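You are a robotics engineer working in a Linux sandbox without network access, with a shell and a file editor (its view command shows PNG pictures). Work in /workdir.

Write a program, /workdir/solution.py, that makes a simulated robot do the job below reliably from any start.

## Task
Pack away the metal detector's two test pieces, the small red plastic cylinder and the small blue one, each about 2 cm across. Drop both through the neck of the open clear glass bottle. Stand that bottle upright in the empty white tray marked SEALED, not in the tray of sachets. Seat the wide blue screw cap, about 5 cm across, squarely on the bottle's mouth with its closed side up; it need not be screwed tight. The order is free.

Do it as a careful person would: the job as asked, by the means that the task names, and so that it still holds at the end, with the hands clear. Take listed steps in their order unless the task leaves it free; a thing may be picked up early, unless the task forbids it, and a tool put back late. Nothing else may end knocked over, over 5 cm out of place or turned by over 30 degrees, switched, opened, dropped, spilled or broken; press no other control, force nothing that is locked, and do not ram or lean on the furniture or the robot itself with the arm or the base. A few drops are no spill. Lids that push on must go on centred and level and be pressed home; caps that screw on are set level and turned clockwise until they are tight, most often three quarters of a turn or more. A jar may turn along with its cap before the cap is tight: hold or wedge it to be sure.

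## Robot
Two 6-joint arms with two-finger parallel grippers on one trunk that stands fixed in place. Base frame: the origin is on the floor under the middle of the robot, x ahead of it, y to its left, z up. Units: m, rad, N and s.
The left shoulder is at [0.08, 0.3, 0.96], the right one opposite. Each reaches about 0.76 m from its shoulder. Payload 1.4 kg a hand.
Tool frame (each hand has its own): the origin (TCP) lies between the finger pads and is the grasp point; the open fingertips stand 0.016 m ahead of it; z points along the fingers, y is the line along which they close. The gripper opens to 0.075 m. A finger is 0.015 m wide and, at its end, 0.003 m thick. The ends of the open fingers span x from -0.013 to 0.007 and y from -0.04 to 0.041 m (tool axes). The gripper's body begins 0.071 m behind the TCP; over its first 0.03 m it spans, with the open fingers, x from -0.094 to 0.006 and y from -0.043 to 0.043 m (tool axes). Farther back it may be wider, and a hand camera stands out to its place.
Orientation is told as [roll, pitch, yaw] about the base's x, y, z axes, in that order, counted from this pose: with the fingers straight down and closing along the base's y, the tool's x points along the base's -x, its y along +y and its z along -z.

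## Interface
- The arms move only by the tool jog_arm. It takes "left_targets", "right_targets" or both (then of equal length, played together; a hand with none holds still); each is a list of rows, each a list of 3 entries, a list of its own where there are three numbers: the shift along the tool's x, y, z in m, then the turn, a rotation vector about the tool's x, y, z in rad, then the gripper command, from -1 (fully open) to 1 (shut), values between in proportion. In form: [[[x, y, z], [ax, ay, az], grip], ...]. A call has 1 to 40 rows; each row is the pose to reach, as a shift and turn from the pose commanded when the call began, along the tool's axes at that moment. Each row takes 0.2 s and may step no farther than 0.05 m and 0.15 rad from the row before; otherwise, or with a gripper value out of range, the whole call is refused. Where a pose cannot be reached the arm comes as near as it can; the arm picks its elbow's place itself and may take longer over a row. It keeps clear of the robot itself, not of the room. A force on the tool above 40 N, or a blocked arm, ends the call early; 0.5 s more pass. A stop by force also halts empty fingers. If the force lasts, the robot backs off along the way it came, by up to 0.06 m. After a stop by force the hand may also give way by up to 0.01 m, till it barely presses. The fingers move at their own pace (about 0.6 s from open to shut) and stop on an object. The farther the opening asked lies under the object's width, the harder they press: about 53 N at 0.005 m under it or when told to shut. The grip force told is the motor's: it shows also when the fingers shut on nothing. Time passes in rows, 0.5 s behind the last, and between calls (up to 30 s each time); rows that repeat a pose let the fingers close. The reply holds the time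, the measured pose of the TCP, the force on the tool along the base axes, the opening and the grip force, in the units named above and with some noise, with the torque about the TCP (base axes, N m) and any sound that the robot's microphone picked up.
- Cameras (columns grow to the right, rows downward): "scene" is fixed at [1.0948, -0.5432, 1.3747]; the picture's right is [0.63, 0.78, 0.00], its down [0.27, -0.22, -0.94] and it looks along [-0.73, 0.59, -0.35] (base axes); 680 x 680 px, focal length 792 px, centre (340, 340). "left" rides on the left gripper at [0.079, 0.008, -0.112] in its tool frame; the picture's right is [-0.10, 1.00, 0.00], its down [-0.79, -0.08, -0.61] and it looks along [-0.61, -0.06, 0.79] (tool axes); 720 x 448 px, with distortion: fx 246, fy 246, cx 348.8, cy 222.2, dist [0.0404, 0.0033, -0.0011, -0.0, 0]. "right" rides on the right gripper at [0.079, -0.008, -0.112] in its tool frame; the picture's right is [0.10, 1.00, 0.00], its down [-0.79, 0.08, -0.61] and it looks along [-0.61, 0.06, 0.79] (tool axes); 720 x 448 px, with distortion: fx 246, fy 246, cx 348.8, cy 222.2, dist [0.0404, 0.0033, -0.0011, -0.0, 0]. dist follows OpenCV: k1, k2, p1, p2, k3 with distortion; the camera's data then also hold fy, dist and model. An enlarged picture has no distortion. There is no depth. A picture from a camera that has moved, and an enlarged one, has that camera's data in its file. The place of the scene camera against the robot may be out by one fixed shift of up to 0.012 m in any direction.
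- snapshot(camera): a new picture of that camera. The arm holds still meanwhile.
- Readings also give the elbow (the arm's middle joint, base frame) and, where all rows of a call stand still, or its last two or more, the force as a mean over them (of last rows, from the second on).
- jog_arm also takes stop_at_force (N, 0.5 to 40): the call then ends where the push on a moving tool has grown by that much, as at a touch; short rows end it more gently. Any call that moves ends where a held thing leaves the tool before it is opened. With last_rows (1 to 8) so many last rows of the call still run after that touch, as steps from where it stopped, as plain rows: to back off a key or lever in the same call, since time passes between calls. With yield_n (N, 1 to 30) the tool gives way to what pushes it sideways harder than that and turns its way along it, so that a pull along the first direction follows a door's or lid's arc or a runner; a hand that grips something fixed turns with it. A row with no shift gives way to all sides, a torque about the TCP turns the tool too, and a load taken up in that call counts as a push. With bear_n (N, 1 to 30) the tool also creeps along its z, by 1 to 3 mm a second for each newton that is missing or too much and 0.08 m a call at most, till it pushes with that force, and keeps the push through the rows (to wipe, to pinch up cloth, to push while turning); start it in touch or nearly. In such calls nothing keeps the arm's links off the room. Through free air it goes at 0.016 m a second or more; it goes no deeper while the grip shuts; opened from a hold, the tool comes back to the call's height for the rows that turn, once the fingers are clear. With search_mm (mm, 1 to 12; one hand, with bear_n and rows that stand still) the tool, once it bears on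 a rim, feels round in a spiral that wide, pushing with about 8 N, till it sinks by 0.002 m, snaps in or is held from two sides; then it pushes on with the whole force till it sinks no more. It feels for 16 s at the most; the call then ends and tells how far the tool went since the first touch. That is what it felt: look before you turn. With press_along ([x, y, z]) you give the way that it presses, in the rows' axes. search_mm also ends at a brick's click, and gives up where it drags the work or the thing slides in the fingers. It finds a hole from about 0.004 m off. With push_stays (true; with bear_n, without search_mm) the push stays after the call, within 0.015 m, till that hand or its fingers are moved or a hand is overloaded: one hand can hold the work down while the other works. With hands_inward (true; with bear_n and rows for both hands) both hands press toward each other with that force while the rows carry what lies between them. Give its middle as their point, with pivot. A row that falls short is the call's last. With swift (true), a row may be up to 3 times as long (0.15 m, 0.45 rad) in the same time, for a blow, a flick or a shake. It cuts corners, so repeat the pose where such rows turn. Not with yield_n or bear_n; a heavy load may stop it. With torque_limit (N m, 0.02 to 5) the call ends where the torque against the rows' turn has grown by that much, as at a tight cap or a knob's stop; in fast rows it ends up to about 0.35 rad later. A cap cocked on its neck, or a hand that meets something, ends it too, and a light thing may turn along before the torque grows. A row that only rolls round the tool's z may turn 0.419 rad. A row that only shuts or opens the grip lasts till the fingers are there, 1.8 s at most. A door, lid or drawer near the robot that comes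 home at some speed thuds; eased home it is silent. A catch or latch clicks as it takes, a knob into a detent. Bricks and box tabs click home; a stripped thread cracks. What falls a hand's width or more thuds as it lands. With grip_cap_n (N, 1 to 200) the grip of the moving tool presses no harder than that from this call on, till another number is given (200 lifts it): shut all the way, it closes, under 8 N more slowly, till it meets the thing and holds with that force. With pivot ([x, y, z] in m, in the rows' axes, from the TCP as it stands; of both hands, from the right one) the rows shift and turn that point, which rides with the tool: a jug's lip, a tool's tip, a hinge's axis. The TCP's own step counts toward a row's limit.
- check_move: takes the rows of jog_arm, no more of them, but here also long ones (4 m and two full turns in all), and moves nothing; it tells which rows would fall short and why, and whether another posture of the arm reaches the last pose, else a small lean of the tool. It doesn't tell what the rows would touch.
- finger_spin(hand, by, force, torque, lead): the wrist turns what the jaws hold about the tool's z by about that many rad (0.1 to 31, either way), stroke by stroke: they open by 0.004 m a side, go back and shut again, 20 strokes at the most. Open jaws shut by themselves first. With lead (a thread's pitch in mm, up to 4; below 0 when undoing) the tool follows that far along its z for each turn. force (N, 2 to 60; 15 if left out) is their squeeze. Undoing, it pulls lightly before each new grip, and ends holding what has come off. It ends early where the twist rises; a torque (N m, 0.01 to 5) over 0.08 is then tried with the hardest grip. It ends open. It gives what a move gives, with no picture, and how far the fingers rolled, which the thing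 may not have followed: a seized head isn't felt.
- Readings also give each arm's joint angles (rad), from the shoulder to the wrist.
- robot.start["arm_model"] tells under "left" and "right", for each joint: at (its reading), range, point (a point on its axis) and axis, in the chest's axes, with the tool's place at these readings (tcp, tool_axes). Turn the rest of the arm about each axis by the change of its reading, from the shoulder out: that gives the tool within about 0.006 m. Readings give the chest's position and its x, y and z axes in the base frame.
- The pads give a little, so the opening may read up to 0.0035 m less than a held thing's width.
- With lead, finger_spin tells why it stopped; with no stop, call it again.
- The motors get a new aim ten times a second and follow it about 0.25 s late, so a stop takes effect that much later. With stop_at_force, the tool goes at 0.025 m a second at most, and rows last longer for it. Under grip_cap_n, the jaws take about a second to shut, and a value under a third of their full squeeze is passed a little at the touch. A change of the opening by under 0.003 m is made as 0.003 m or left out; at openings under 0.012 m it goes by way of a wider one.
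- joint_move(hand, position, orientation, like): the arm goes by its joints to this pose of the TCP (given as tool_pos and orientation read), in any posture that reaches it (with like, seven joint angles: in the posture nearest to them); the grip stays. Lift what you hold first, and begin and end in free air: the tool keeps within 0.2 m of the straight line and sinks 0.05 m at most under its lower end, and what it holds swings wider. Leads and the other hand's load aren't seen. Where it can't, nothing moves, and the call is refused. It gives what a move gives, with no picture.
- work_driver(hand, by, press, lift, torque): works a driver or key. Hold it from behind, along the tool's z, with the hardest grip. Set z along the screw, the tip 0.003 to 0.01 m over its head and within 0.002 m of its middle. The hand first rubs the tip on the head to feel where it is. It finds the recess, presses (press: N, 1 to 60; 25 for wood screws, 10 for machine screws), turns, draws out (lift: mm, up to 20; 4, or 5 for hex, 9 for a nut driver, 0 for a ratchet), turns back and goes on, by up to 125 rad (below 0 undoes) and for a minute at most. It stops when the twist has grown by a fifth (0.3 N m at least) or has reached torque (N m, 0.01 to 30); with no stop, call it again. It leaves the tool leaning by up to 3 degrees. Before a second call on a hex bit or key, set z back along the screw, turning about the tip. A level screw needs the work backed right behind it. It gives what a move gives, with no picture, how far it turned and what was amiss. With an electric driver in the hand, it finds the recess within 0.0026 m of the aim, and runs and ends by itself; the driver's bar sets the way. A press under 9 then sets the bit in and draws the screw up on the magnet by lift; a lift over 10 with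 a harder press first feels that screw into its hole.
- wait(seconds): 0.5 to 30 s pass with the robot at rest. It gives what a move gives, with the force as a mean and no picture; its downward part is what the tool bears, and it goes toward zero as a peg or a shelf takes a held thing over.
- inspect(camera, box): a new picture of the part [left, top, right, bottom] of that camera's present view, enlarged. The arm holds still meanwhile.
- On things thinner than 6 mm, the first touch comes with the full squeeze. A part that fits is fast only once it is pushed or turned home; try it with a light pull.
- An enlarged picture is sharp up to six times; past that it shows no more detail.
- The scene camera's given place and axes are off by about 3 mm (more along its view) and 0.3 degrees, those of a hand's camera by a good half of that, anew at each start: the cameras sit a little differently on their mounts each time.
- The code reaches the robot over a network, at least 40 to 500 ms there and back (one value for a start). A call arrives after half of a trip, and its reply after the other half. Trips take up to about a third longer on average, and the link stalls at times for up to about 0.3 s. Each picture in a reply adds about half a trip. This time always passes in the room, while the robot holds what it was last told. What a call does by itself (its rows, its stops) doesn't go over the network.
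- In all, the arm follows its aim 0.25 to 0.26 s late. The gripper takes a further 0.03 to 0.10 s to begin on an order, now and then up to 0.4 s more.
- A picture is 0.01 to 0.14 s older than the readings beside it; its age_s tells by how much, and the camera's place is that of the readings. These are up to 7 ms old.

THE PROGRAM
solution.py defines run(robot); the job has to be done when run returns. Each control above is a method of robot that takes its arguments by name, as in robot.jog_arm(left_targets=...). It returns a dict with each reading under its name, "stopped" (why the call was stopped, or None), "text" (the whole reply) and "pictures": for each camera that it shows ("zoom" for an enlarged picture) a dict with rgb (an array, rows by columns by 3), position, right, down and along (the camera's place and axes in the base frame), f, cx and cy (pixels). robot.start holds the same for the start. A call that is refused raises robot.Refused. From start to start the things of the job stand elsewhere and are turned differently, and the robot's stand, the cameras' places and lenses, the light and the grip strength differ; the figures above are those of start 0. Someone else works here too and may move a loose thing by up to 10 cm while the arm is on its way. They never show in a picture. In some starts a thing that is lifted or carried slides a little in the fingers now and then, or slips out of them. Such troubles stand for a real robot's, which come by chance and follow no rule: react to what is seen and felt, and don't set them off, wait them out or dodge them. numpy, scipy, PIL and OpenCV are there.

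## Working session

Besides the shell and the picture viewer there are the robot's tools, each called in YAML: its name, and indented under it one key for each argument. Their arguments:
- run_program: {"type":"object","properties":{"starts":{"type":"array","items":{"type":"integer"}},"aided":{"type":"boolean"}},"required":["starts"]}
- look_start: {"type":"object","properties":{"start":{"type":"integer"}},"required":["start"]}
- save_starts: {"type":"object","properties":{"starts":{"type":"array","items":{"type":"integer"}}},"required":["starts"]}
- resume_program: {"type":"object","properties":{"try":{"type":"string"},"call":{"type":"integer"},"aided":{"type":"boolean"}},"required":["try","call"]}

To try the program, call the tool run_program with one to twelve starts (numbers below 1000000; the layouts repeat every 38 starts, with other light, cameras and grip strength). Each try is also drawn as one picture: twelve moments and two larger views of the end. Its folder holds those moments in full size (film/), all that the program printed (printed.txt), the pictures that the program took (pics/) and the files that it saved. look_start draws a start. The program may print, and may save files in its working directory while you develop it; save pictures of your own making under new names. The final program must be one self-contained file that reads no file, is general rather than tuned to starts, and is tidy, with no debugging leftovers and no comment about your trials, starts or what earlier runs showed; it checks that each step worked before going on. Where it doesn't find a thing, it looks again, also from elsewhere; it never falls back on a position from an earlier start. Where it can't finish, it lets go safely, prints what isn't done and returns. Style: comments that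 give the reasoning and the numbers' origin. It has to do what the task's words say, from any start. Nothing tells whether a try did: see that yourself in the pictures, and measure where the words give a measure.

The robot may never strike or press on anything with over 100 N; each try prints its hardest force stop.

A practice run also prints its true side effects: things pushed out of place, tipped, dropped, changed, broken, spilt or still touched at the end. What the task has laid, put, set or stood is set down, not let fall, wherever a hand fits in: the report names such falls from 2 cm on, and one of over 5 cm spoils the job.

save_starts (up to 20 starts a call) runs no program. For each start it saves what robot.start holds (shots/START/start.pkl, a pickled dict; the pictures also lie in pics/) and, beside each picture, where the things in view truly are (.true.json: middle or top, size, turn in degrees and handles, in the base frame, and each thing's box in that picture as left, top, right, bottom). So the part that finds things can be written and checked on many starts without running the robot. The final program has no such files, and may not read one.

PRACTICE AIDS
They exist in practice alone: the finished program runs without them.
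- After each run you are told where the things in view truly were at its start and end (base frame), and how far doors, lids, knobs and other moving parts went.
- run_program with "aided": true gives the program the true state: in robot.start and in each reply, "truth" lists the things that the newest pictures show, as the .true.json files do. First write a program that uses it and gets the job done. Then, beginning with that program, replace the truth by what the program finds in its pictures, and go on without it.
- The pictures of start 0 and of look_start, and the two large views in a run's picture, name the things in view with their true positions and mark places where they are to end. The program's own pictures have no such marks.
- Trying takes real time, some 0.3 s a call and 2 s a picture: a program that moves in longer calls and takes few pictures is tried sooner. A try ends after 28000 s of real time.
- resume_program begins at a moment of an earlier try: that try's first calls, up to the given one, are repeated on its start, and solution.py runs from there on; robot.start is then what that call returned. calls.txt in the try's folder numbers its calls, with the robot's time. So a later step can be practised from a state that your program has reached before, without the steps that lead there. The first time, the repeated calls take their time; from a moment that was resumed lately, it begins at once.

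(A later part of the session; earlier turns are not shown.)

```bash
cd /workdir && wc -l src/* && cat src/g_job.py
```

```text
   69 src/a_head.py
  276 src/b_view.py
  133 src/c_search.py
  294 src/d_arm.py
  215 src/e_plan.py
  164 src/f_survey.py
  300 src/g_job.py
 1451 total


# ---------------------------------------------------------------- the job

class Impasse(Exception):
    """Trying again would not help."""


class Job:
    def __init__(self, robot):
        self.hands = [Hand(robot, side) for side in ("left", "right")]
        self.scene = Camera(robot, "scene")
        self.astray, self.packed = set(), set()  # as in Survey
        self.layout = None
        self.errand = None  # the name and transfer of the thing last reached for

    def survey(self):
        """Find everything; what one pair of lookouts does not show for sure is sought from the next, and what
        is still missing then gets a second round."""
        survey = Survey([*self.hands, self.scene], self.astray, self.packed)
        for for_sure, post in itertools.product((True, False), range(len(LOOKOUTS))):
            if survey.missing(for_sure):
                for hand in self.hands:
                    hand.go_to_lookout(post)
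                survey.look()
                note('survey', post, survey.missing(for_sure), survey.mouth, survey.fits, [c.shifts[c.post] for c in survey.cameras])  #DEV
        if missing := survey.missing(for_sure=False):
            raise Impasse("cannot find the " + " or the ".join(missing))
        self.layout = survey.layout(self.hands)

    def look_closely(self, name, hand):
        """Seen from close by, in nearly the posture of the grip, a thing shows the arm's error there. Returns
        whether it is still in its place."""
        place = self.layout.places[name]
        hand.look()
        if name == "bottle":
            fit = seek_mouth(hand.enlarge(place - 0.012 * UP, 0.05), place, 0.018, 0.02)
        else:
            axis = self.layout.lying.get(name, UP)
            fit = seek_cylinder(hand.enlarge(place, 0.045), name, place, axis, free_axis=name in self.astray)
        note('close', name, hand.name, (fit.centre - place) * 1e3, fit.axis, fit.quality, 'twist', rotvec(hand.twist) / DEG)  #DEV
        # The arm is out by up to 12 mm, and the survey by about as much at worst.
        if fit.quality < (BOTTLE_LIKELY if name == "bottle" else LIKELY) or length(fit.centre - place) > 0.025:
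            return False
        hand.correct(place - fit.centre)
        return True

    def pick(self, name, transfer):
        hand, grip, place = transfer.hand, GRIPS[name], self.layout.places[name]
        for other in self.hands:
            if other is not hand:
                other.go_to_lookout(0)  # only this one leaves the whole table to the working arm
        self.errand, hand.post, hand.gap = (name, transfer), None, grip.gap
        at = grip_point(name, place, transfer.pick_tool), transfer.pick_tool
        over, look, _, _ = way_down(hand, *at)
        hand.play(sweep(hand.aim, hand.as_reading(*over)))
        # The second look is from higher up and more steeply, in case a tray's wall hides the thing's foot.
        for pose in look, hand.nearest(look[0] + 0.035 * UP, look[1] @ turn([0, 10 * DEG, 0]), 0.008):
            hand.move(pose, pose, step=0.02)
            if self.look_closely(name, hand):
                break
        else:
            hand.shifts.pop(None)  # the error learnt at an earlier thing may be to blame
            raise Setback(f"the {name} is not where it was")
        note('excess', hand.strain(*hand.as_reading(*at))[0] * 1e3)  #DEV
        if hand.strain(*hand.as_reading(*at))[0] > tip_reach(name, transfer.tilt):
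            raise Setback(f"the {name} is too far off for this grip")
        hand.settle(*way_down(hand, *at)[2], across=0.002)
        hand.settle(*at, across=0.0015, height=0.002)
        self.astray.add(name)
        opening = hand.set_gap(0, grip_cap_n=grip.force)
        note('grip', name, opening, (hand.pose()[0] - at[0]) * 1e3, hand.shifts[None] * 1e3)  #DEV
        if not -0.006 < opening - grip.width < 0.003:  # the pads give by up to 3.5 mm
            hand.set_gap(grip.gap)
            raise Setback(f"the fingers did not close on the {name}")
        tcp, tool = hand.pose()
        hand.droop, hand.load = grip.droop, (place - tcp) @ tool * [1, 0, 1]  # the fingers centre it

    def rise(self, hand):
        """Up to travel height, by the way that leads down to where the hand is."""
        tcp, tool = hand.pose()
        if tcp[2] < TRAVEL - 0.01:
            over, look, near, _ = way_down(hand, tcp, tool, hand.holds())
            hand.move(near, step=0.01)
            hand.move(look, over, step=0.02)

    def carry(self, name, transfer):
        """Take the held thing over its goal. Returns the way down there."""
        hand, tool = transfer.hand, transfer.goal_tool
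        way = way_down(hand, transfer.goal - tool @ hand.load, tool, laden=True)
        if name == "bottle" and hand.pose()[0][2] < TRAVEL - 0.03:  # raised after a setback, it stays up
            hand.move(*self.layout.low_way(hand, way[-1]), step=0.015)
        else:
            self.rise(hand)
            hand.move(way[0], step=0.02)
        if not hand.holds():
            raise Setback(f"the {name} slipped out of the fingers")
        return way

    def set_down(self, name, transfer):
        hand = transfer.hand
        *_, near, (tcp, tool) = self.carry(name, transfer)
        hand.move(near, (tcp + 0.02 * UP, tool), step=0.01)
        # The arm's height is known to about 5 mm; the thing touches down on the way to 8 mm under its place.
        if hand.lower(hand.pose()[0][2] - tcp[2] + 0.008) > 0.028:
            raise Setback(f"the {name} came down on something")
        hand.set_gap(GRIPS[name].gap)
        if name not in self.layout.lying:  # a toppled piece is let go on its edge, and may fall either way
            self.astray.discard(name)

    def stand_in_tray(self, transfer):
        """Before the bottle is lifted, the other cameras make sure that the tray is still in its place."""
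        tray = find_sealed_tray([camera.look() for camera in (*self.hands, self.scene) if camera is not transfer.hand])
        note('tray', tray.centre, self.layout.trays[0].centre)  #DEV
        # The change of view alone may shift it by 10 mm, of the 18 that are planned between bottle and wall.
        if tray.quality > TRAY_SURE and length(tray.centre - self.layout.trays[0].centre) > 0.01:
            self.layout.trays[0] = tray
            transfer = self.layout.deliver("bottle", [transfer], self.layout.tray_spots())
            if transfer is NO_WAY:
                raise Setback("the tray has been moved out of this hand's reach")
        self.set_down("bottle", transfer)

    def sight_together(self, name, hand, mouth, doubt):
        """The held thing and the mouth in one picture of the hand's camera. Between the two, neither the arm's
        errors nor a slide in the fingers matter."""
        tcp, tool = hand.pose()
        if not hand.holds():
            raise Setback(f"the {name} slipped out of the fingers")
        view = hand.enlarge((tcp + mouth) / 2 - 0.005 * UP, 0.04 + doubt)
        view.open[:] = True  # the thing hangs out of the fingers toward the camera
        held = seek_cylinder(view, name, tcp + tool @ hand.load, free_axis=True, doubt=0.015)
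        if name in PIECES and lean(held.axis) < 8 * DEG:  # so squat an outline doesn't tell a smaller lean
            held = held._replace(centre=fit_cylinder(view, name, held.centre).centre, axis=UP)
        hide_cylinder(view, name, held.centre, held.axis)
        rim = seek_mouth(view, mouth, 0.8 * doubt, doubt)
        note('both', name, (held.centre - SHAPES[name][-1][1] * held.axis - rim.centre) @ turn([0, 0, hand.bearing(tcp)]) * 1e3, held.axis[:2], held.quality, rim.quality, (rim.centre - mouth) * 1e3, (held.centre - tcp) @ tool * 1e3, view=view, fits=(held, rim))  #DEV
        if held.quality < LIKELY or length(held.centre - tcp) > 0.03:
            raise Setback(f"cannot make out the {name} in the fingers")
        if rim.quality < BOTTLE_LIKELY - 0.07:  # part of the rim is hidden
            raise Setback("the bottle is not where it was")
        hand.load = (held.centre - tcp) @ tool
        return held, rim.centre

    def cross_check(self, cap, mouth, away):
        """How much farther away the mouth is than the hand's camera makes it, which has only the sizes of cap and
        rim to go by (good to 1 mm). The scene camera sees both from the side, unless something is in the way."""
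        if not self.scene.view.sees(mouth):
            return 0.0
        view = self.scene.enlarge(mouth, 0.06)
        seen = seek_cylinder(view, "cap", cap.centre, cap.axis)
        hide_cylinder(view, "cap", seen.centre, seen.axis)
        expected = mouth + seen.centre - cap.centre
        rim = seek_mouth(view, expected, 0.001, 0.005)
        across = unit(np.cross(UP, rim.centre - view.eye))
        miss, share = (rim.centre - expected) @ across, away @ across
        note('witness', seen.quality, rim.quality, 'k', share, 'farther', miss / share * 1e3, view=view, fits=(seen, rim))  #DEV
        if min(seen.quality, rim.quality) < BOTTLE_LIKELY or abs(miss) > 0.004:  # a finger hides part of the cap
            return 0.0
        return miss * share / (share ** 2 + 0.3 ** 2)  # least squares: across its view it is good to 0.3 mm

    def line_up(self, name, transfer, tolerance):
        """Bring the held thing level and just over the mouth, and yield its foot's height over the rim.

        Asked again, it lifts the thing and lines it up anew, a little farther or nearer: the distance along the
        line of sight is what a picture tells least well.
        """
        hand, mouth = transfer.hand, self.layout.places["bottle"]
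        tcp, tool = self.carry(name, transfer)[-1]
        aim, axes = hand.as_reading(tcp + 0.022 * UP, tool)
        hand.come_down((aim, axes))
        hand.look()
        away, nudges = unit(tool[:, 2] * LEVEL), [0, 0, 0.001, -0.001, 0.002, -0.002]
        radius, half = np.max(SHAPES[name], 0)
        for attempt in range(30):  # three or four are usual; the arm scatters by up to a millimetre
            held, mouth = self.sight_together(name, hand, mouth, 0.008 if attempt else 0.02)
            foot, sight_line = held.centre - half * held.axis, hand.view.eye - held.centre
            # So high that the camera sees the rim's whole width under the thing's near edge.
            hover = 0.005 + radius * max(sight_line[2] + half, 0) / length(sight_line[:2])
            goal = mouth + hover * UP
            if name == "cap":
                goal += self.cross_check(held, mouth, away) * away
            miss = foot - goal - nudges[0] * away
            if length(miss[:2]) < tolerance and -0.003 < miss[2] < 0.005 and lean(held.axis) < 4 * DEG:
                note('peck', name, miss @ turn([0, 0, hand.bearing(tcp)]) * 1e3, (goal - mouth) @ away * 1e3, nudges[0] * 1e3)  #DEV
                yield (foot - mouth)[2]
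                nudges.pop(0)
                if not nudges:
                    raise Setback(f"the {name} catches on the rim")
                miss = foot - goal - nudges[0] * away
            if lean(held.axis) > 1.5 * DEG:
                righting, lever = swing(held.axis, UP), foot - hand.pose()[0]
                aim, axes = aim + lever - righting @ lever, righting @ axes
            # Of a miss under 1.5 mm, about half is the arm's scatter, which is not to be chased.
            aim = aim - miss + np.clip(miss / 2, -0.00075, 0.00075) * (length(miss) < 0.004)
            hand.come_down((aim, axes))
        raise Setback(f"cannot line the {name} up with the mouth")

    def drop_in(self, name, transfer):
        """A piece has 3.5 mm of play in the neck. It is let go with its foot at the rim: the fingers don't fit in."""
        hand = transfer.hand
        hand.lower(next(self.line_up(name, transfer, 0.0012)))
        hand.set_gap(GRIPS[name].width + 0.01)

    def seat_cap(self, transfer):
        """The cap has 1.5 mm of play on the neck, and is home with its foot 16 mm under the rim. If it stops more
        than half of that short, it is lifted off again."""
        hand = transfer.hand
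        for height in self.line_up("cap", transfer, 0.0008):
            if hand.lower(height + 0.016) < 0.008:
                break
        hand.set_gap(GRIPS["cap"].gap)

    def get_clear(self):
        """Take the working hand up and away. What it still holds after a setback is first stood on a free part of
        the table, or else where it came from."""
        if self.errand:
            name, transfer = self.errand
            hand = transfer.hand
            if hand.holds():
                self.rise(hand)
                back = self.layout.deliver(name, [transfer], self.layout.free_spots(name))
                if back is NO_WAY or np.array_equal(back.goal, transfer.goal):
                    back = transfer._replace(goal=self.layout.places[name], goal_tool=transfer.pick_tool)
                self.errand = name, back
                self.set_down(name, back)
            if hand.gap == 0:
                hand.set_gap(GRIPS[name].gap)
            self.rise(hand)
            self.errand = None

    def next_errand(self):
        """The next thing to move, its transfer, and whether that takes it all the way.

        The bottle goes first: it can only be held by its neck, which the cap covers, and once in the tray it
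        stands where a hand can get over it.
        """
        pieces = [name for name in PIECES if name not in self.packed]
        names = (pieces or ["cap"]) if self.layout.bottle_in_tray() else ["bottle"]
        name, transfer, final = min(((name, *self.layout.plan(name)) for name in names), key=lambda plan: plan[1].cost)
        if transfer is not NO_WAY:
            return name, transfer, final
        for name in names:
            other, transfer = self.layout.make_room(name)
            if transfer is not NO_WAY:
                return other, transfer, False
        raise Impasse(f"neither hand can get at the {names[0]} and take it to its place")

    def work(self):
        """Survey, move one thing, and survey again: each survey is also the check of the step before."""
        for hand in self.hands:
            hand.unfold()
        for _ in range(18):  # four things, each perhaps handed over, as many tries again, and the last check
            try:
                self.get_clear()
                self.survey()
                if "cap" in self.packed:
                    return
                name, transfer, final = self.next_errand()
                note('plan', name, final, transfer.hand.name, transfer.tilt, transfer.cost, transfer.goal)  #DEV
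                self.pick(name, transfer)
                if not final:
                    self.set_down(name, transfer)
                elif name == "bottle":
                    self.stand_in_tray(transfer)
                elif name == "cap":
                    self.seat_cap(transfer)
                else:
                    self.drop_in(name, transfer)
            except Setback as setback:
                print(f"Trying again: {setback}.")
                note('setback', str(setback))  #DEV
        raise Impasse("too many setbacks")

    def let_go(self):
        """Leave the hands empty and clear. A thing that finds no place is lowered where it is, till it is borne."""
        with contextlib.suppress(Setback):
            self.get_clear()
        for hand in self.hands:
            with contextlib.suppress(Setback):
                if hand.holds():
                    hand.lower(hand.pose()[0][2] - TABLE)
            with contextlib.suppress(Setback):
                hand.set_gap(WIDEST)
                self.rise(hand)

    def undone(self):
        steps = [f"the {name} is not in the bottle" for name in PIECES if name not in self.packed]
        if not (self.layout and self.layout.bottle_in_tray()):
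            steps.append("the bottle is not in the SEALED tray")
        return steps + ["the cap is not seated"] * ("cap" not in self.packed)


def run(robot):
    job = Job(robot)
    try:
        job.work()
    except (Impasse, Setback, robot.Refused) as trouble:
        print(f"Giving up: {trouble}.")
        job.let_go()
    print("Not done: " + "; ".join(job.undone()) + "." if job.undone() else "Done.")
```

```bash
cd /workdir && cat src/a_head.py src/d_arm.py
```

```text
"""Pack two test pieces into a glass bottle, stand it in the SEALED tray and cap it.

Both hands overlook the table, one thing is moved, and they look again, which is also the check of that move.
The cameras give no depth, so distances come from the things' known sizes. The arms read their own poses several
degrees and millimetres wrong, so the hand's camera corrects every grip, and a thing is lined up with the bottle's
mouth by seeing both in one picture. Lengths are in metres and places in the base frame.
"""
import contextlib
import copy
import functools
import itertools
from collections import defaultdict, namedtuple

import cv2
import numpy as np
from scipy import ndimage
from scipy.spatial.transform import Rotation

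UP = np.array([0.0, 0.0, 1.0])
LEVEL = np.array([1.0, 1.0, 0.0])  # multiply by this to drop a vector's height
DEG = np.pi / 180

# Measured dimensions of the table and the things; where the things stand is always found in the pictures.
TABLE = 0.88
# Profiles as (radius, height over the middle), with their bevels: pieces of 24 x 22 mm, a cap of 48 x 26 mm.
PIECE = ((0.011, -0.011), (0.012, -0.010), (0.012, 0.009), (0.010, 0.011))
CAP = ((0.0239, -0.013), (0.0239, 0.0115), (0.0224, 0.013))
SHAPES = {"red piece": PIECE, "blue piece": PIECE, "cap": CAP}
PIECES = ("red piece", "blue piece")
# The bottle's radii and height, and its profile as (radius, height over the mouth): rim, neck, shoulder, body.
BORE, NECK, BODY, BOTTLE_HEIGHT = 0.0155, 0.0185, 0.035, 0.136
BOTTLE = ((0.017, 0.0), (NECK, -0.0012), (NECK, -0.022), (0.032, -0.044), (BODY, -0.054), (BODY, -0.132))
# The trays' length, width and height; their rim's width, corners' radius and floor's thickness.
SEALED_TRAY, SACHET_TRAY = (0.21, 0.17, 0.04), (0.31, 0.2, 0.03)
TRAY_RIM, TRAY_CORNER, TRAY_FLOOR = 0.008, 0.018, 0.004


def turn(vector):
    """Rotation matrix of a rotation vector."""
    return cv2.Rodrigues(np.asarray(vector, float))[0]


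def rotvec(matrix):
    return Rotation.from_matrix(matrix).as_rotvec()


def length(vectors):
    return np.linalg.norm(vectors, axis=-1)


def unit(vectors):
    return vectors / np.maximum(length(vectors), 1e-12)[..., None]


def heading(yaw):
    """Level unit vector(s) at this angle from the base's x."""
    return np.stack([np.cos(yaw), np.sin(yaw), 0 * yaw], -1)


def swing(source, target):
    """The shortest rotation that takes one unit vector to another."""
    axis = np.cross(source, target)
    return turn(unit(axis) * np.arctan2(length(axis), source @ target))


def lean(axis):
    """Angle of an axis from the vertical."""
    return np.arccos(min(1.0, abs(axis[2])))



# ---------------------------------------------------------------- cameras and arms

FINGERS_DOWN = np.diag([-1.0, 1.0, -1.0])  # tool axes at orientation zero
WIDEST = 0.075
CAMERA = np.array([0.079, 0.0, -0.112])  # on the tool
# Poses from which the left hand overlooks the table (TCP, yaw, tilt, roll); the right one's mirror them. Rolled
# on its side, a hand looks steeply down, so that the glass stands out against the bare table.
LOOKOUTS = (((0.32, 0.25, 1.32), -0.17, 62 * DEG, 2.15), ((0.44, 0.17, 1.26), 0.0, 52 * DEG, 1.8),
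            ((0.36, 0.23, 1.13), -0.35, 38 * DEG, 0.0))


class Setback(Exception):
    """A step did not work; the job looks afresh and tries again."""


def attitude(yaw, tilt, roll=0.0):
    """Tool axes with the fingers tilted from straight down toward the heading yaw."""
    return turn([0, 0, yaw]) @ turn([0, -tilt, 0]) @ FINGERS_DOWN @ turn([0, 0, roll])


def between(start, end, step, turn_step=0.13):
    """Poses on the straight way from one pose to another, without the first."""
    shift, spin = end[0] - start[0], rotvec(end[1] @ start[1].T)
    count = int(max(1, np.ceil(length(shift) / step), np.ceil(length(spin) / turn_step)))
    return [(start[0] + shift * k / count, turn(spin * k / count) @ start[1]) for k in range(1, count + 1)]


def sweep(start, end):
    """Like between, for wide turns: the shortest one may run into the wrist's stop, so yaw, tilt and roll each
    change evenly instead."""
    count = len(between(start, end, 0.03, 0.11)) + 1
    angles = np.linspace(*(Rotation.from_matrix(tool).as_euler("ZYZ") for _, tool in (start, end)), count)
    return list(zip(np.linspace(start[0], end[0], count), Rotation.from_euler("ZYZ", angles).as_matrix()))[1:]


def finger_corners(opening, side):
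    """A finger is a pyramid, from its thin tip to a root 25 mm thick (tool axes)."""
    corners = np.array([[0.006, 0, 0.016], [0.002, 0.003, 0.016], [0.007, 0, -0.063],
                        [0.007, 0.025, -0.063], [-0.02, 0.025, -0.063], [-0.065, 0, -0.063]])
    return (corners + [0, opening / 2, 0]) * [1, side, 1]


class Camera:
    """The fixed scene camera, and what the hands' cameras share with it."""

    def __init__(self, robot, name):
        self.robot, self.name = robot, name
        self.post = None  # the lookout at which it stands, if any
        # The true place less the place told. It depends on the arm's posture, so each lookout has its own.
        self.shifts = defaultdict(lambda: np.zeros(3))
        self.view = None

    def place(self, view):
        view.eye = view.eye + self.shifts[self.post]
        return view

    def correct(self, shift):
        self.shifts[self.post] += shift
        self.view.eye = self.view.eye + shift

    def look(self):
        self.view = self.place(View(self.robot.snapshot(camera=self.name)["pictures"][self.name]))
        self.view.white = white_of(self.view)
        return self.view

    def enlarge(self, point, radius):
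        """An enlarged picture of a ball round this point."""
        pixels = self.view.project(point + radius * np.vstack([np.eye(3), -np.eye(3)]) @ self.view.axes.T)
        half = np.maximum(np.ptp(pixels, axis=0) / 2, self.view.size / 12)  # sharp up to six times
        half = np.minimum(half, self.view.size / 2)
        middle = np.clip((pixels.min(0) + pixels.max(0)) / 2, half, self.view.size - half)
        box = np.r_[middle - half, middle + half].tolist()
        view = self.place(View(self.robot.inspect(camera=self.name, box=box)["pictures"]["zoom"]))
        view.white = self.view.white
        return view


class Hand(Camera):
    """One arm with its gripper and camera. Poses given to it are true ones, not the motors' readings."""

    def __init__(self, robot, side):
        super().__init__(robot, side)
        model = robot.start["arm_model"][side]
        points = np.array(model["point"])
        self.base, self.shoulder, _, elbow, wrist = points[:5] + robot.start["chest position"]
        self.stretch = length(elbow - self.shoulder) + length(wrist - elbow)
        # How far the hand bends down from the forearm's line, with the wrist 0.07 rad short of its stop.
        self.flex = np.arccos(unit(wrist - elbow) @ model["tool_axes"][2])
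        self.flex += model["range"][4][1] - model["at"][4] - 0.07
        wrist, swivel = (points[4:6] - model["tcp"]) @ np.transpose(model["tool_axes"])
        self.swivel, self.palm = np.r_[wrist[:2], swivel[2]], swivel[2] - wrist[2]  # where the last two axes cross
        self.reply = robot.start
        self.aim = self.reading()  # the pose last commanded, which rows count from
        self.gap = WIDEST  # the opening last commanded
        self.droop = 0.0  # how far the present load pulls the soft arm down
        self.load = np.zeros(3)  # where the held thing sits, from the TCP in tool axes
        self.twist, self.doubt = np.eye(3), 5 * DEG  # true tool axes against the read ones
        self.mount = None  # the camera's place and axes on the tool

    def value(self, key):
        return np.array(self.reply[f"{self.name}_{key}"], float)

    def reading(self):
        return self.value("tool_pos"), Rotation.from_euler("xyz", self.value("orientation")).as_matrix() @ FINGERS_DOWN

    def twist_at(self, tcp, tool):
        """The twist in tool axes at a read pose. It comes from the arm's joints, so it doesn't roll with the hand."""
        across = np.cross(UP, tcp + tool @ self.swivel - self.base) @ tool
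        roll = turn([0, 0, np.arctan2(across[0], across[1])])
        return roll.T @ self.twist @ roll, roll

    def truly(self, tcp, tool, post=None):
        """The true pose for a read one. An error in pitch lowers the hand too, by a lever of about 0.22 m."""
        return tcp + self.shifts[post] - 0.22 * rotvec(self.twist)[1] * UP, tool @ self.twist_at(tcp, tool)[0]

    def as_reading(self, tcp, tool):
        read = tcp, tool
        for _ in range(2):
            place, axes = self.truly(*read)
            read = read[0] + tcp - place, tool @ axes.T @ read[1]
        return read

    def pose(self):
        return self.truly(*self.reading(), self.post)

    def bearing(self, point):
        return np.arctan2(point[1] - self.base[1], point[0] - self.base[0])

    def skeleton(self, tcp, tool):
        """Shoulder and wrist at a read pose. Both lie in the upright plane through the base and the swivel."""
        swivel = tcp + tool @ self.swivel
        out = unit((swivel - self.base) * LEVEL)
        shoulder = self.base * LEVEL + out * length((self.shoulder - self.base) * LEVEL) + self.shoulder * UP
        return shoulder, swivel - self.palm * unit((tool[:, 2] @ out) * out + tool[:, 2] * UP)

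    def strain(self, tcp, tool, slack=0.0):
        """How far a read pose lies beyond the reach at its height and beyond the wrist's range (both negative if
        it can be taken), and which way is outward. Upper arm and forearm are nearly equally long."""
        shoulder, wrist = self.skeleton(tcp, tool)
        span, palm = wrist - shoulder, tcp + tool @ self.swivel - wrist
        out, reach = unit(span * LEVEL), np.sqrt(max((self.stretch - slack) ** 2 - span[2] ** 2, 0))
        forearm = np.arcsin(unit(span)[2]) - np.arccos(min(length(span) / self.stretch, 1))
        return span @ out - reach, forearm - np.arctan2(palm[2], palm @ out) - self.flex, out

    def within_reach(self, tcp, tool, slack):
        """A read pose, drawn toward the shoulder till the elbow keeps some bend, and tilted up as the wrist needs."""
        for _ in range(8):
            excess, _, out = self.strain(tcp, tool, slack)
            place = tcp - max(excess, 0) * out
            overbent = self.strain(place, tool)[1]
            if overbent < 0.005:
                break
            tool = turn(0.7 * overbent * np.cross(out, UP)) @ tool
        return place, tool

    def nearest(self, tcp, tool, slack):
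        return self.truly(*self.within_reach(*self.as_reading(tcp, tool), slack))

    def place(self, view):
        """Put a picture's camera where it truly is, and mask the gripper."""
        (read_tcp, read_tool), (tcp, tool) = self.reading(), self.pose()
        view.eye, view.axes = tcp + tool @ read_tool.T @ (view.eye - read_tcp), tool @ read_tool.T @ view.axes
        body = np.array(list(itertools.product((0.007, -0.09), (-0.065, 0.065), (-0.06, -0.13))))
        hidden = np.zeros(view.open.shape, np.uint8)
        for corners in [body] + [finger_corners(self.value("opening"), side) for side in (-1, 1)]:
            cv2.fillConvexPoly(hidden, cv2.convexHull(view.project(tcp + corners @ tool.T).astype(np.int32)), 1)
        view.open = hidden == 0
        return view

    def look(self):
        """Take a picture, and learn from the room's edges in it how the hand is truly turned."""
        view = super().look()
        (read_tcp, read_tool), (tcp, tool) = self.reading(), self.pose()
        self.mount = (view.eye - tcp) @ tool, tool.T @ view.axes
        roll = self.twist_at(read_tcp, read_tool)[1]
        self.twist = turn(roll @ rotvec(read_tool.T @ room_turn(view, self.doubt) @ tool))
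        self.doubt = 0.7 * DEG
        self.carry_view()
        return view

    def carry_view(self):
        """Move the last picture's camera to where the hand is now."""
        tcp, tool = self.pose()
        self.view.eye, self.view.axes = tcp + tool @ self.mount[0], tool @ self.mount[1]

    def enlarge(self, point, radius):
        self.carry_view()
        return super().enlarge(point, radius)

    def play(self, aims, slack=0.0005, **options):
        """Command a series of read poses. None is asked beyond the reach: the robot would change its own aim."""
        grip = 1 - 2 * self.gap / WIDEST
        poses = [self.aim]
        for aim in aims:
            poses += between(poses[-1], self.within_reach(*aim, slack), 0.045, 0.14)
        for first in range(1, len(poses), 40):
            batch = poses[first:first + 40]
            origin, axes = self.aim
            rows = [[((tcp - origin) @ axes).tolist(), rotvec(axes.T @ tool).tolist(), grip] for tcp, tool in batch]
            self.reply = self.robot.jog_arm(**{f"{self.name}_targets": rows}, **options)
            self.aim = batch[-1]
            self.doubt = min(5 * DEG, self.doubt + 0.03 * length(rows[-1][1]))  # the twist changes with the posture
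            note('.', self.name[0], len(rows), self.reading()[0], (self.reading()[0] - self.aim[0]) * 1e3, rotvec(self.reading()[1] @ self.aim[1].T) * 1e3, self.value('opening'))  #DEV
            trouble, text = self.reply["stopped"], self.reply["text"]
            if trouble or ("out of reach" in text and "short by 0.0 m" not in text):
                tcp, tool = self.reading()
                self.aim = self.within_reach(tcp + self.droop * self.holds() * UP, tool, 0.002)
                self.anchor()
                raise Setback(trouble or f"the {self.name} arm fell short of its aim")

    def move(self, *poses, step=0.03):
        aims = [self.aim]
        for tcp, tool in poses:
            aims += between(aims[-1], self.as_reading(tcp + self.droop * UP, tool), step)
        self.play(aims[1:])

    def anchor(self):
        """After a stop the robot's aim is only roughly known. A move to an absolute pose makes it exact again."""
        tcp, tool = self.aim
        angles = Rotation.from_matrix(tool @ FINGERS_DOWN).as_euler("xyz")
        with contextlib.suppress(self.robot.Refused):
            self.reply = self.robot.joint_move(hand=self.name, position=tcp.tolist(), orientation=angles.tolist(),
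                                               like=self.value("joint angles").tolist())
            note('.anchor', (self.reading()[0] - self.aim[0]) * 1e3, rotvec(self.reading()[1] @ self.aim[1].T) * 1e3)  #DEV

    def unfold(self):
        """The hand starts at the table's height just before its edge: draw it back, then up."""
        x, y, z = self.pose()[0]
        self.move((np.array([min(x, 0.33), y, z + 0.05]), attitude(0, 0.05)),
                  (np.array([0.32, y, 1.02]), attitude(0, 0.35)), (np.array([0.36, y, 1.12]), attitude(0, 45 * DEG)))

    def go_to_lookout(self, post):
        if self.post != post:
            (x, y, z), yaw, tilt, roll = LOOKOUTS[post]
            side = np.sign(self.base[1])
            pose = np.array([x, side * y, z]), attitude(side * yaw, tilt, side * roll)
            self.post, self.gap, self.droop = None, WIDEST, 0.0
            self.play(sweep(self.aim, pose), slack=0.008)
            self.anchor()
            self.post = post

    def settle(self, tcp, tool, across=0.001, height=0.003, step=0.01):
        """Go to a pose and work off what the joints' friction leaves; they stick most in height."""
        goal, goal_tool = self.within_reach(*self.as_reading(tcp, tool), 0.001)
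        if length(goal - self.reading()[0]) > 0.008:
            self.move((tcp, tool), step=step)
        for _ in range(8):
            place, axes = self.reading()
            miss = goal - place
            if length(miss[:2]) < across and abs(miss[2]) < height:
                break
            lead = np.clip(self.aim[0] + 0.7 * miss - goal, [-0.03, -0.03, -0.008], 0.03)  # no leaning on the table
            spin = np.clip(rotvec(self.aim[1] @ goal_tool.T) + 0.4 * rotvec(goal_tool @ axes.T), -0.05, 0.05)
            self.play(between(self.aim, (goal + lead, turn(spin) @ goal_tool), step))

    def come_down(self, aim):
        """Run up to an aim from the side and from above. Coming the same way each time, the joints' friction and
        backlash leave the same lag, to about half a millimetre."""
        tcp, tool = aim
        top = tcp + 0.03 * UP
        way = [self.aim, (self.aim[0] * LEVEL + top * UP, self.aim[1]),
               (top + 0.012 * heading(self.bearing(tcp) + np.pi / 2), tool), (tcp + 0.02 * UP, tool), aim]
        self.play([pose for start, end in zip(way, way[1:]) for pose in between(start, end, 0.007)])

    def set_gap(self, gap, **options):
        """Open or shut the fingers; returns the opening that they reach."""
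        self.gap, self.droop = gap, 0.0
        self.play([self.aim] * 3, **options)
        return self.value("opening")

    def lower(self, depth):
        """Sink by this much in short steps, or until something bears the load. Returns the depth that is left.

        The force reading is too rough for a light touch. A touch shows in the soft arm staying behind its aim:
        first the droop goes, as the weight is taken over, and then it presses with a few newtons.
        """
        floor, lags = self.reading()[0][2] - depth, []
        for _ in range(60):
            left = self.reading()[0][2] - floor
            lags.append(self.reading()[0][2] - self.aim[0][2])
            if left < 0.0015 or (lags[-1] > max(min(lags) + 0.008, -0.004) and lags[-1] - lags[-2] > 0.0025):
                break
            self.play([(self.aim[0] - min(left + 0.001, 0.005) * UP, self.aim[1])])
        note('lower', np.round(np.array(lags) * 1e3, 1), left * 1e3)  #DEV
        pressed = lags[-1] - max(min(lags), -0.004)
        if pressed > 0.006:  # take the pressure off, or the hand would dive as it opens
            self.play([(self.aim[0] + (pressed - 0.004) * UP, self.aim[1])])
        return left

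    def holds(self):
        """Shut fingers that stay more than 15 mm apart have something between them."""
        return self.gap == 0 and self.value("opening") > 0.015
```

```bash
cd /workdir && cat src/e_plan.py src/f_survey.py
```

```text
# ---------------------------------------------------------------- choosing hand and grip

# The hand's tilts from straight down, in degrees, each with its cost. A degree more gains 3 mm of reach, but the
# camera hangs 2.4 mm lower: for things on the table the tilt ends at 61 degrees, where the camera skims it.
LOW_TILTS = {20: 0.3, 28: 0.15, 35: 0.05, 42: 0, 47: 0.03, 51: 0.17, 54: 0.4, 57: 0.75, 59: 1.1, 61: 2.5}
HIGH_TILTS = {48: 0.03, 54: 0, 60: 0, 66: 0.04, 72: 0.14, 78: 0.37, 84: 0.75, 90: 1.3}

# How each thing is taken. rise: the TCP over the thing's place (a cylinder's middle, the bottle's mouth), which
# keeps the fingertips 3 mm off the table or off the bottle's shoulder. gap: the opening on the way in, some 10 mm
# a side more than the width. force: N, about half of the full squeeze for plastic and all of it for the heavy,
# smooth glass. droop: how far the soft arm sinks under its weight.
Grip = namedtuple("Grip", "rise width gap force droop tilts")
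PIECE_GRIP = Grip(0.008, 0.024, 0.044, 25, 0.0, LOW_TILTS)
GRIPS = {"red piece": PIECE_GRIP, "blue piece": PIECE_GRIP, "cap": Grip(0.007, 0.048, 0.064, 30, 0.0, LOW_TILTS),
         "bottle": Grip(-0.009, 2 * NECK, 0.066, 60, 0.036, HIGH_TILTS)}
TRAVEL = TABLE + 0.2  # a TCP at this height takes the hand over the bottle, and the bottle over the trays

Transfer = namedtuple("Transfer", "cost hand tilt pick_tool goal goal_tool")
NO_WAY = Transfer(np.inf, *[None] * 5)


def cheapest(transfers):
    return min([NO_WAY, *transfers], key=lambda transfer: transfer.cost)


@functools.lru_cache
def hand_balls(gap):
    """The hand as balls (x, y, z, radius in tool axes): fingers' edges, body, and the camera on its stick."""
    balls = []
    for side in (-1, 1):
        corners = finger_corners(gap, side)
        balls += [np.linspace(np.r_[corners[tip], 0], np.r_[corners[root], 0], 9)
                  for tip, root in ((0, 2), (1, 3), (1, 4))]
    balls.append(list(itertools.product((-0.015, -0.045, -0.075), (-0.025, 0, 0.025),
                                        np.arange(-0.085, -0.22, -0.03), [0.024])))
    balls.append(np.linspace([0.01, 0, -0.15, 0.012], np.r_[CAMERA, 0.02], 5))
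    return np.vstack(balls)


def grip_point(name, place, tool):
    """The TCP for holding a thing at this place. A far tilted hand grips higher up, so that its camera's housing
    (13 mm under the lens) keeps 4 mm off the table; but at 28 mm the fingertips get only 5 mm of a piece."""
    return np.r_[place[:2], max(place[2] + GRIPS[name].rise, TABLE + min(0.017 - (tool @ CAMERA)[2], 0.028))]


def tip_reach(name, tilt):
    """How far beyond the TCP's reach a thing may lie. The fingertips pinch 10 mm ahead of it; the last tilt is
    tried even beyond that, since the thing may truly be nearer by the errors of camera and arm."""
    return 0.022 if tilt == max(GRIPS[name].tilts) else 0.01


def way_down(hand, tcp, tool, laden=False):
    """Four poses: at travel height, where the thing is looked at, just over it, and at it.

    A load goes straight down, and is kept upright against the wrist's sag of 2.2 rad to the metre of droop.
    An empty hand comes a little from behind, and tilts to 65 degrees at most until it has looked: beyond that
    its camera no longer sees down to the thing.
    """
    back = -unit(tool[:, 2] * LEVEL) * (not laden)
    braced = turn(2.2 * hand.droop * np.cross(heading(hand.bearing(tcp)), UP)) @ tool
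    looking = turn(max(lean(tool[:, 2]) - 65 * DEG, 0) * np.cross(back, UP)) @ braced
    return [hand.nearest(tcp + 0.03 * back + max(TRAVEL - tcp[2], 0.07) * UP, looking, 0.008),
            hand.nearest(tcp + 0.03 * back + 0.07 * UP, looking, 0.008),
            hand.nearest(tcp + 0.012 * back + (0.02 if laden else 0.03) * UP, braced, 0.003), (tcp, tool)]


class Layout:
    """Where things stand (places) and which way a toppled piece lies (lying), and what follows for the hands."""

    def __init__(self, hands, places, lying, trays):
        self.hands, self.places, self.lying = hands, places, lying
        self.trays = trays  # the SEALED one first

    def bottle_in_tray(self):
        return self.trays[0].outside(self.places["bottle"]) < -BODY / 2

    def clearance(self, points, but):
        """Distance from each point to the nearest tray wall or thing."""
        height = points[:, 2]
        gaps = [(np.abs(tray.outside(points) + TRAY_RIM / 2) - TRAY_RIM / 2, height - tray.centre[2])
                for tray in self.trays]
        for name, place in self.places.items():
            if name != but:
                radii, levels = np.transpose(BOTTLE[::-1] if name == "bottle" else SHAPES[name])
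                gaps.append((length((points - place) * LEVEL) - np.interp(height - place[2], levels, radii),
                             height - place[2] - levels[-1]))
        gaps = np.moveaxis(gaps, 1, -1)
        return (length(np.maximum(gaps, 0)) + np.minimum(gaps.max(-1), 0)).min(0)

    def low_way(self, hand, end):
        """Glass is carried just off the table, and raised only over what comes within 25 mm of it."""
        poses = [hand.pose(), *between(hand.pose(), end, 0.01)]
        blocked = self.clearance(np.array([tcp * LEVEL + TABLE * UP for tcp, _ in poses]), "bottle") < BODY + 0.025
        way = []
        for high, stretch in itertools.groupby(range(len(poses) - 1), lambda k: blocked[k:k + 2].any()):
            stretch = list(stretch)
            for k in stretch[0], stretch[0], stretch[-1] + 1:  # repeated, or the lagging arm would cut the corner
                way.append(way_down(hand, *poses[k], laden=True)[0 if high else 2])
        return way

    def pose_cost(self, hand, name, place, yaw, tilt, laden):
        """The risk of a grip: it grows as the room round the hand, or the spare reach, falls below 20 mm."""
        tool = attitude(yaw, tilt * DEG)
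        tcp = grip_point(name, place, tool)
        excess, overbent, _ = hand.strain(*hand.as_reading(tcp + laden * GRIPS[name].droop / 2 * UP, tool))
        # A load has to get all the way, with a little reach left to correct by.
        if excess > (-0.002 if laden else tip_reach(name, tilt)) or overbent > 0:
            return np.inf
        balls, poses = hand_balls(GRIPS[name].gap), way_down(hand, tcp, tool)
        swept = []
        for at, axes in poses + [((a[0] + b[0]) / 2, b[1]) for a, b in zip(poses, poses[1:])]:
            forearm = np.linspace(*hand.skeleton(at, axes), 12)[6:]  # the elbow only ever lifts it off this line
            swept += [np.c_[at + balls[:, :3] @ axes.T, balls[:, 3]], np.c_[forearm, np.full(6, 0.035)]]
        swept = np.vstack(swept)
        room = (self.clearance(swept[:, :3], name) - swept[:, 3]).min()
        if room < -0.006:  # the balls are up to that much too large
            return np.inf
        return 3 * max(1 - room / 0.02, 0) ** 3 + max(1 + (excess + 0.015 * laden) / 0.02, 0) ** 3

    def best_tool(self, hand, name, place, tilt, laden):
        """The least cost of holding a thing at this place with this tilt, and the tool's axes that have it."""
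        bearing, swerves = hand.bearing(place), sorted(np.arange(-60, 61, 10) * DEG, key=abs)
        if name in self.lying and not laden:  # it has to be taken across its round side, give or take 15 degrees
            along = np.arctan(np.tan(np.arctan2(*self.lying[name][1::-1]) - bearing))
            swerves = [along - np.clip(along / 4, -15 * DEG, 15 * DEG)]
        best = np.inf, None
        for swerve in swerves:
            if 0.5 * swerve ** 2 < best[0]:
                cost = self.pose_cost(hand, name, place, bearing + swerve, tilt, laden) + 0.5 * swerve ** 2
                best = (cost, attitude(bearing + swerve, tilt * DEG)) if cost < best[0] else best
        return best

    def picks(self, name, source):
        """The ways to take a thing up, cheapest first."""
        picks = []
        for hand, (tilt, tilt_cost) in itertools.product(self.hands, GRIPS[name].tilts.items()):
            cost, tool = self.best_tool(hand, name, source, tilt, False)
            if cost < np.inf:
                picks.append(Transfer(cost + tilt_cost, hand, tilt, tool, None, None))
        return sorted(picks, key=lambda pick: pick.cost)

    def deliver(self, name, picks, goals):
        """The best way from one of these grips to one of the goals (place, cost). The tilt stays the same
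        throughout, so that the thing stays upright."""
        best = NO_WAY
        for pick, (goal, goal_cost) in itertools.product(picks, sorted(goals, key=lambda goal: goal[1])):
            if pick.cost + goal_cost < best.cost:
                cost, tool = self.best_tool(pick.hand, name, goal, pick.tilt, True)
                best = cheapest([best, pick._replace(cost=pick.cost + goal_cost + cost, goal=goal, goal_tool=tool)])
        return best

    def tray_spots(self):
        """Places for the mouth in the tray: near its middle, but away from other things and where a hand can
        easily get over the bottle."""
        tray, spots = self.trays[0], []
        play = tray.half - TRAY_RIM - BODY - 0.018  # leaves 18 mm to the wall for the errors of camera and arm
        for share in itertools.product((-1, -0.5, 0, 0.5, 1), (-1, 0, 1)):
            offset = tray.axes[:, :2] @ (share * play)
            mouth = (tray.centre + offset) * LEVEL + (TABLE + TRAY_FLOOR + BOTTLE_HEIGHT) * UP
            excess = min(hand.strain(mouth + 0.03 * UP, attitude(hand.bearing(mouth), 45 * DEG))[0]
                         for hand in self.hands)
            room = min([length((place - mouth) * LEVEL) - BODY - SHAPES[name][1][0]
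                        for name, place in self.places.items() if name != "bottle"] + [0.05])
            if room > 0.01:
                spots.append((mouth, 0.3 * np.square(share).sum() + 25 * max(excess + 0.02, 0) + 50 * (0.05 - room)))
        return spots

    def free_spots(self, name, depth=0.16):
        """The roomiest places for setting a thing down: between the arms, and no nearer than the job's own things,
        where there is sure to be table."""
        front = min([place[0] for place in self.places.values()] + [tray.centre[0] - 0.06 for tray in self.trays])
        floor = np.array(list(itertools.product(front + np.arange(0.01, depth, 0.02), np.arange(-0.15, 0.25, 0.025),
                                                [TABLE])))
        radius, height = (BODY, BOTTLE_HEIGHT) if name == "bottle" else np.max(SHAPES[name], 0)
        room = np.min([self.clearance(floor, name)] + [tray.outside(floor) for tray in self.trays], 0) - radius
        costs = 2 * np.maximum(1 - room / 0.06, 0) ** 2 + 5 * np.hypot(floor[:, 0], np.abs(floor[:, 1]) + 0.3)
        order = [index for index in np.argsort(costs) if room[index] > 0.015][:12]
        return [(floor[index] + height * UP, costs[index] - costs.min()) for index in order]

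    def plan(self, name):
        """The next transfer for a thing, and whether it goes all the way or to a place from which it can."""
        picks = self.picks(name, self.places[name])
        if name in self.lying:
            # A piece drops onto its foot once its axis is raised beyond 43 degrees (its diagonal). So it is taken
            # steeply and set down with nearly level fingers, at the front, where the camera hangs beside the table.
            picks = [pick._replace(tilt=88) if pick.tilt <= 35 else pick._replace(cost=pick.cost + 5)
                     for pick in picks]
            return self.deliver(name, picks, self.free_spots(name, 0.02)), False
        if name == "bottle":
            goals = self.tray_spots()
        else:
            goals = [(self.places["bottle"] + (SHAPES[name][-1][1] + 0.008) * UP, 0)]
        best = direct = self.deliver(name, picks, goals)
        handover = 1.5  # a second grip is about as risky as one with 4 mm of room
        for spot, cost in self.free_spots(name):
            if handover + cost < best.cost:
                first = self.deliver(name, picks, [(spot, handover + cost)])
                if first.cost < best.cost:
                    second = self.deliver(name, self.picks(name, spot), goals)
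                    best = cheapest([best, first._replace(cost=first.cost + second.cost)])
        return best, best is direct

    def make_room(self, name):
        """A thing that keeps the hands from this one, and a transfer that takes it away."""
        for other in sorted(self.places.keys() - {name}, key=lambda other: other == "bottle"):
            rest = {thing: place for thing, place in self.places.items() if thing != other}
            if Layout(self.hands, rest, self.lying, self.trays).picks(name, rest[name]):
                spots = self.tray_spots() if other == "bottle" else self.free_spots(other)
                spots = [spot for spot in spots if length(spot[0] - self.places[other]) > 0.035]
                transfer = self.deliver(other, self.picks(other, self.places[other]), spots)
                if transfer is not NO_WAY:
                    return other, transfer
        return name, NO_WAY


# ---------------------------------------------------------------- surveying

# Least quality of a fit. In clear view a cylinder gives about 0.9, the bottle 0.6 and a tray 0.5; clutter gives
# about half as much.
SURE, LIKELY, BOTTLE_LIKELY, TRAY_SURE, TRAY_LIKELY = 0.8, 0.55, 0.42, 0.32, 0.22
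NOT_SEEN = Fit(None, None, 0.0)
ANY_WAY = (UP, *heading(np.arange(0, 180, 15) * DEG))  # the axis of a piece that may have toppled


def standing_height(name):
    return TABLE + SHAPES[name][-1][1]


def sight(cameras, name, height, axes=(UP,), free_axis=False, bottom=None):
    """A cylinder at about this height: the fits, by camera, of the place and axis that most speaks for.
    What shows in line with the bottle's bottom is left out: through the glass its distance is unsure."""
    found = []
    for camera in cameras:
        for guess in cylinder_candidates(camera.view, name, height):
            if bottom is not None and length(np.cross(unit(guess - camera.view.eye), bottom - guess)) < BODY:
                continue
            view = camera.enlarge(guess, 0.04)
            fits = [seek_cylinder(view, name, guess, axis, free_axis) for axis in axes]
            note('.sight', name, camera.name, best_of(fits), np.array([f.quality for f in fits], float))  #DEV
            least = LIKELY + 0.15 * (len(axes) > 1)  # among many axes, one will fit clutter by chance
            fits = [fit for fit in fits if fit.quality > least and abs(fit.centre[2] - height) < 0.03]
            found += [(camera, fit) for fit in fits]
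            if fits and best_of(fits).quality > SURE:
                break
    # Each camera may be out by some 20 mm before it is registered.
    groups = [{camera: fit for camera, fit in found
               if length(fit.centre - lead.centre) < 0.04 and fit.axis @ lead.axis > np.cos(12 * DEG)}
              for _, lead in found]
    return max(groups, key=lambda seen: merge(seen).quality, default={})


def merge(seen):
    """One fit out of several cameras': the median of the good ones, with the sum of all their qualities."""
    if not seen:
        return NOT_SEEN
    good = [fit for fit in seen.values() if fit.quality > best_of(seen.values()).quality - 0.15]
    centre, axis, _ = (np.median(values, 0) for values in zip(*good))
    return Fit(centre, unit(axis), sum(fit.quality for fit in seen.values()))


def register(cameras, names):
    """Find these things standing on the table, and shift the cameras so that they agree on them.

    A thing's size gives its distance, and so the camera's true height; level, the cameras meet at their mean.
    """
    sightings = {name: sight(cameras, name, standing_height(name)) for name in names}
    moves = {}
    for _ in range(5):
        misses = defaultdict(list)
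        for name, seen in sightings.items():
            centres = {camera: fit.centre for camera, fit in seen.items() if fit.quality > SURE}
            for camera, centre in centres.items():
                place = np.mean([centres[other] + moves.get(other, 0) for other in centres], 0)
                misses[camera].append(place * LEVEL + standing_height(name) * UP - centre)
        moves = {camera: np.median(miss, 0) for camera, miss in misses.items()}
        common = sum((camera.shifts[camera.post] + move) * LEVEL / len(moves) for camera, move in moves.items())
        moves = {camera: move - common for camera, move in moves.items()}
    for camera, move in moves.items():
        camera.correct(move)
    return {name: merge({camera: fit._replace(centre=fit.centre + moves.get(camera, 0))
                         for camera, fit in seen.items()}) for name, seen in sightings.items()}


def find_bottle(cameras):
    """The mouth of the upright bottle, confirmed in an enlarged picture; or None."""
    for guess, _ in bottle_candidates([camera.view for camera in cameras], TABLE + BOTTLE_HEIGHT + TRAY_FLOOR / 2, [UP]):
        for camera in sorted(cameras, key=lambda camera: unit(guess - camera.view.eye)[2]):  # steepest view first
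            if camera.view.sees(guess):
                fit = seek_mouth(camera.enlarge(guess - 0.015 * UP, 0.05), guess, 0.015, 0.015)
                note('bottle', camera.name, guess, fit)  #DEV
                if fit.quality > BOTTLE_LIKELY and abs(fit.centre[2] - guess[2]) < 0.015:
                    return (fit.centre + guess) / 2
    return None


def shows_inside(camera, name, bottom):
    """Whether a piece's colour shows through the glass, in the space that two pieces fill over the bottom."""
    if not camera.view.sees(bottom):
        return False
    view = camera.enlarge(bottom, 0.06)
    space = view.project(bottom + np.vstack([ring(BODY, height, 24)[0] for height in (-0.02, 0.027)]))
    inside = cv2.fillConvexPoly(np.zeros(view.open.shape, np.uint8), cv2.convexHull(space.astype(np.int32)), 1)
    radius, half = np.max(PIECE, 0)
    share = (colour_mask(view, name) & (inside > 0)).sum() / view.scale(bottom) ** 2 / (4 * radius * half)
    note('inside', name, camera.name, share, view=view)  #DEV
    return share > 0.2  # of its side view: the label or the other piece may hide most of it


class Survey:
    """What the cameras show, gathered over one or more pairs of lookouts.

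    astray: the things that were taken up and not set down again, and so may be anywhere.
    packed: the things known to be in or on the bottle; those newly seen there are added.
    """

    def __init__(self, cameras, astray, packed):
        self.cameras, self.astray, self.packed = cameras, astray, packed
        self.fits = {name: NOT_SEEN for name in SHAPES if name not in packed}
        self.sealed_tray, self.sachet_tray, self.mouth = NOT_SEEN, NOT_SEEN, None

    def look(self):
        views = [camera.look() for camera in self.cameras]
        fits = register(self.cameras, [name for name in self.fits if name not in self.astray])
        self.sealed_tray = best_of([self.sealed_tray, find_sealed_tray(views)])
        self.sachet_tray = best_of([self.sachet_tray, find_sachet_tray(views)])
        if "cap" in self.astray - self.packed:
            fits["cap"] = self.trace_cap()
        if self.mouth is None:
            self.set_mouth(find_bottle(self.cameras))
        for name in PIECES:
            if name in self.astray - self.packed and self.mouth is not None:
                fits[name] = self.trace_piece(name)
        self.fits = {name: best_of([fit, fits.get(name, fit)]) for name, fit in self.fits.items()
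                     if name not in self.packed}

    def trays(self):
        return [tray for tray in (self.sealed_tray, self.sachet_tray) if tray.quality > TRAY_LIKELY]

    def floor(self, place):
        return TABLE + TRAY_FLOOR * any(tray.outside(place) < 0 for tray in self.trays())

    def set_mouth(self, place):
        if place is not None:
            self.mouth = place * LEVEL + (self.floor(place) + BOTTLE_HEIGHT) * UP

    def trace_cap(self):
        cap = merge(sight(self.cameras, "cap", TABLE + BOTTLE_HEIGHT, free_axis=True))
        note('cap', cap)  #DEV
        if cap.quality < SURE:
            return merge(sight(self.cameras, "cap", standing_height("cap")))
        self.set_mouth(cap.centre)  # nothing else could hold it up there, and it hides the rim
        # Seated, the cap's middle is 3 mm under the rim. Caught on the rim, it is 13 mm over it, or leans.
        if cap.centre[2] < self.mouth[2] + 0.003 and lean(cap.axis) < 6 * DEG:
            self.packed.add("cap")
        return cap

    def trace_piece(self, name):
        """Each camera that shows the piece's colour in the bottle counts as much as a sure fit elsewhere."""
        bottom = self.mouth + (0.023 - BOTTLE_HEIGHT) * UP
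        outside = merge(sight(self.cameras, name, standing_height(name), ANY_WAY, bottom=bottom))
        if SURE * sum(shows_inside(camera, name, bottom) for camera in self.cameras) > outside.quality:
            self.packed.add(name)
        return outside

    def missing(self, for_sure):
        """What has not been found. The tray of sachets only matters where it is near enough to show."""
        least, tray_least = (SURE, TRAY_SURE) if for_sure else (LIKELY, TRAY_LIKELY)
        names = ["empty tray"] * int(self.sealed_tray.quality <= tray_least) + ["bottle"] * (self.mouth is None)
        return names + [name for name, fit in self.fits.items() if fit.quality < least]

    def layout(self, hands):
        places = {"bottle": self.mouth}
        for name, (centre, _, _) in self.fits.items():
            resting = self.floor(centre) + SHAPES[name][-1][1]
            places[name] = np.r_[centre[:2], resting] if centre[2] < resting + 0.012 else centre
        lying = {name: fit.axis for name, fit in self.fits.items() if lean(fit.axis) > 60 * DEG}
        return Layout(hands, places, lying, self.trays())
```

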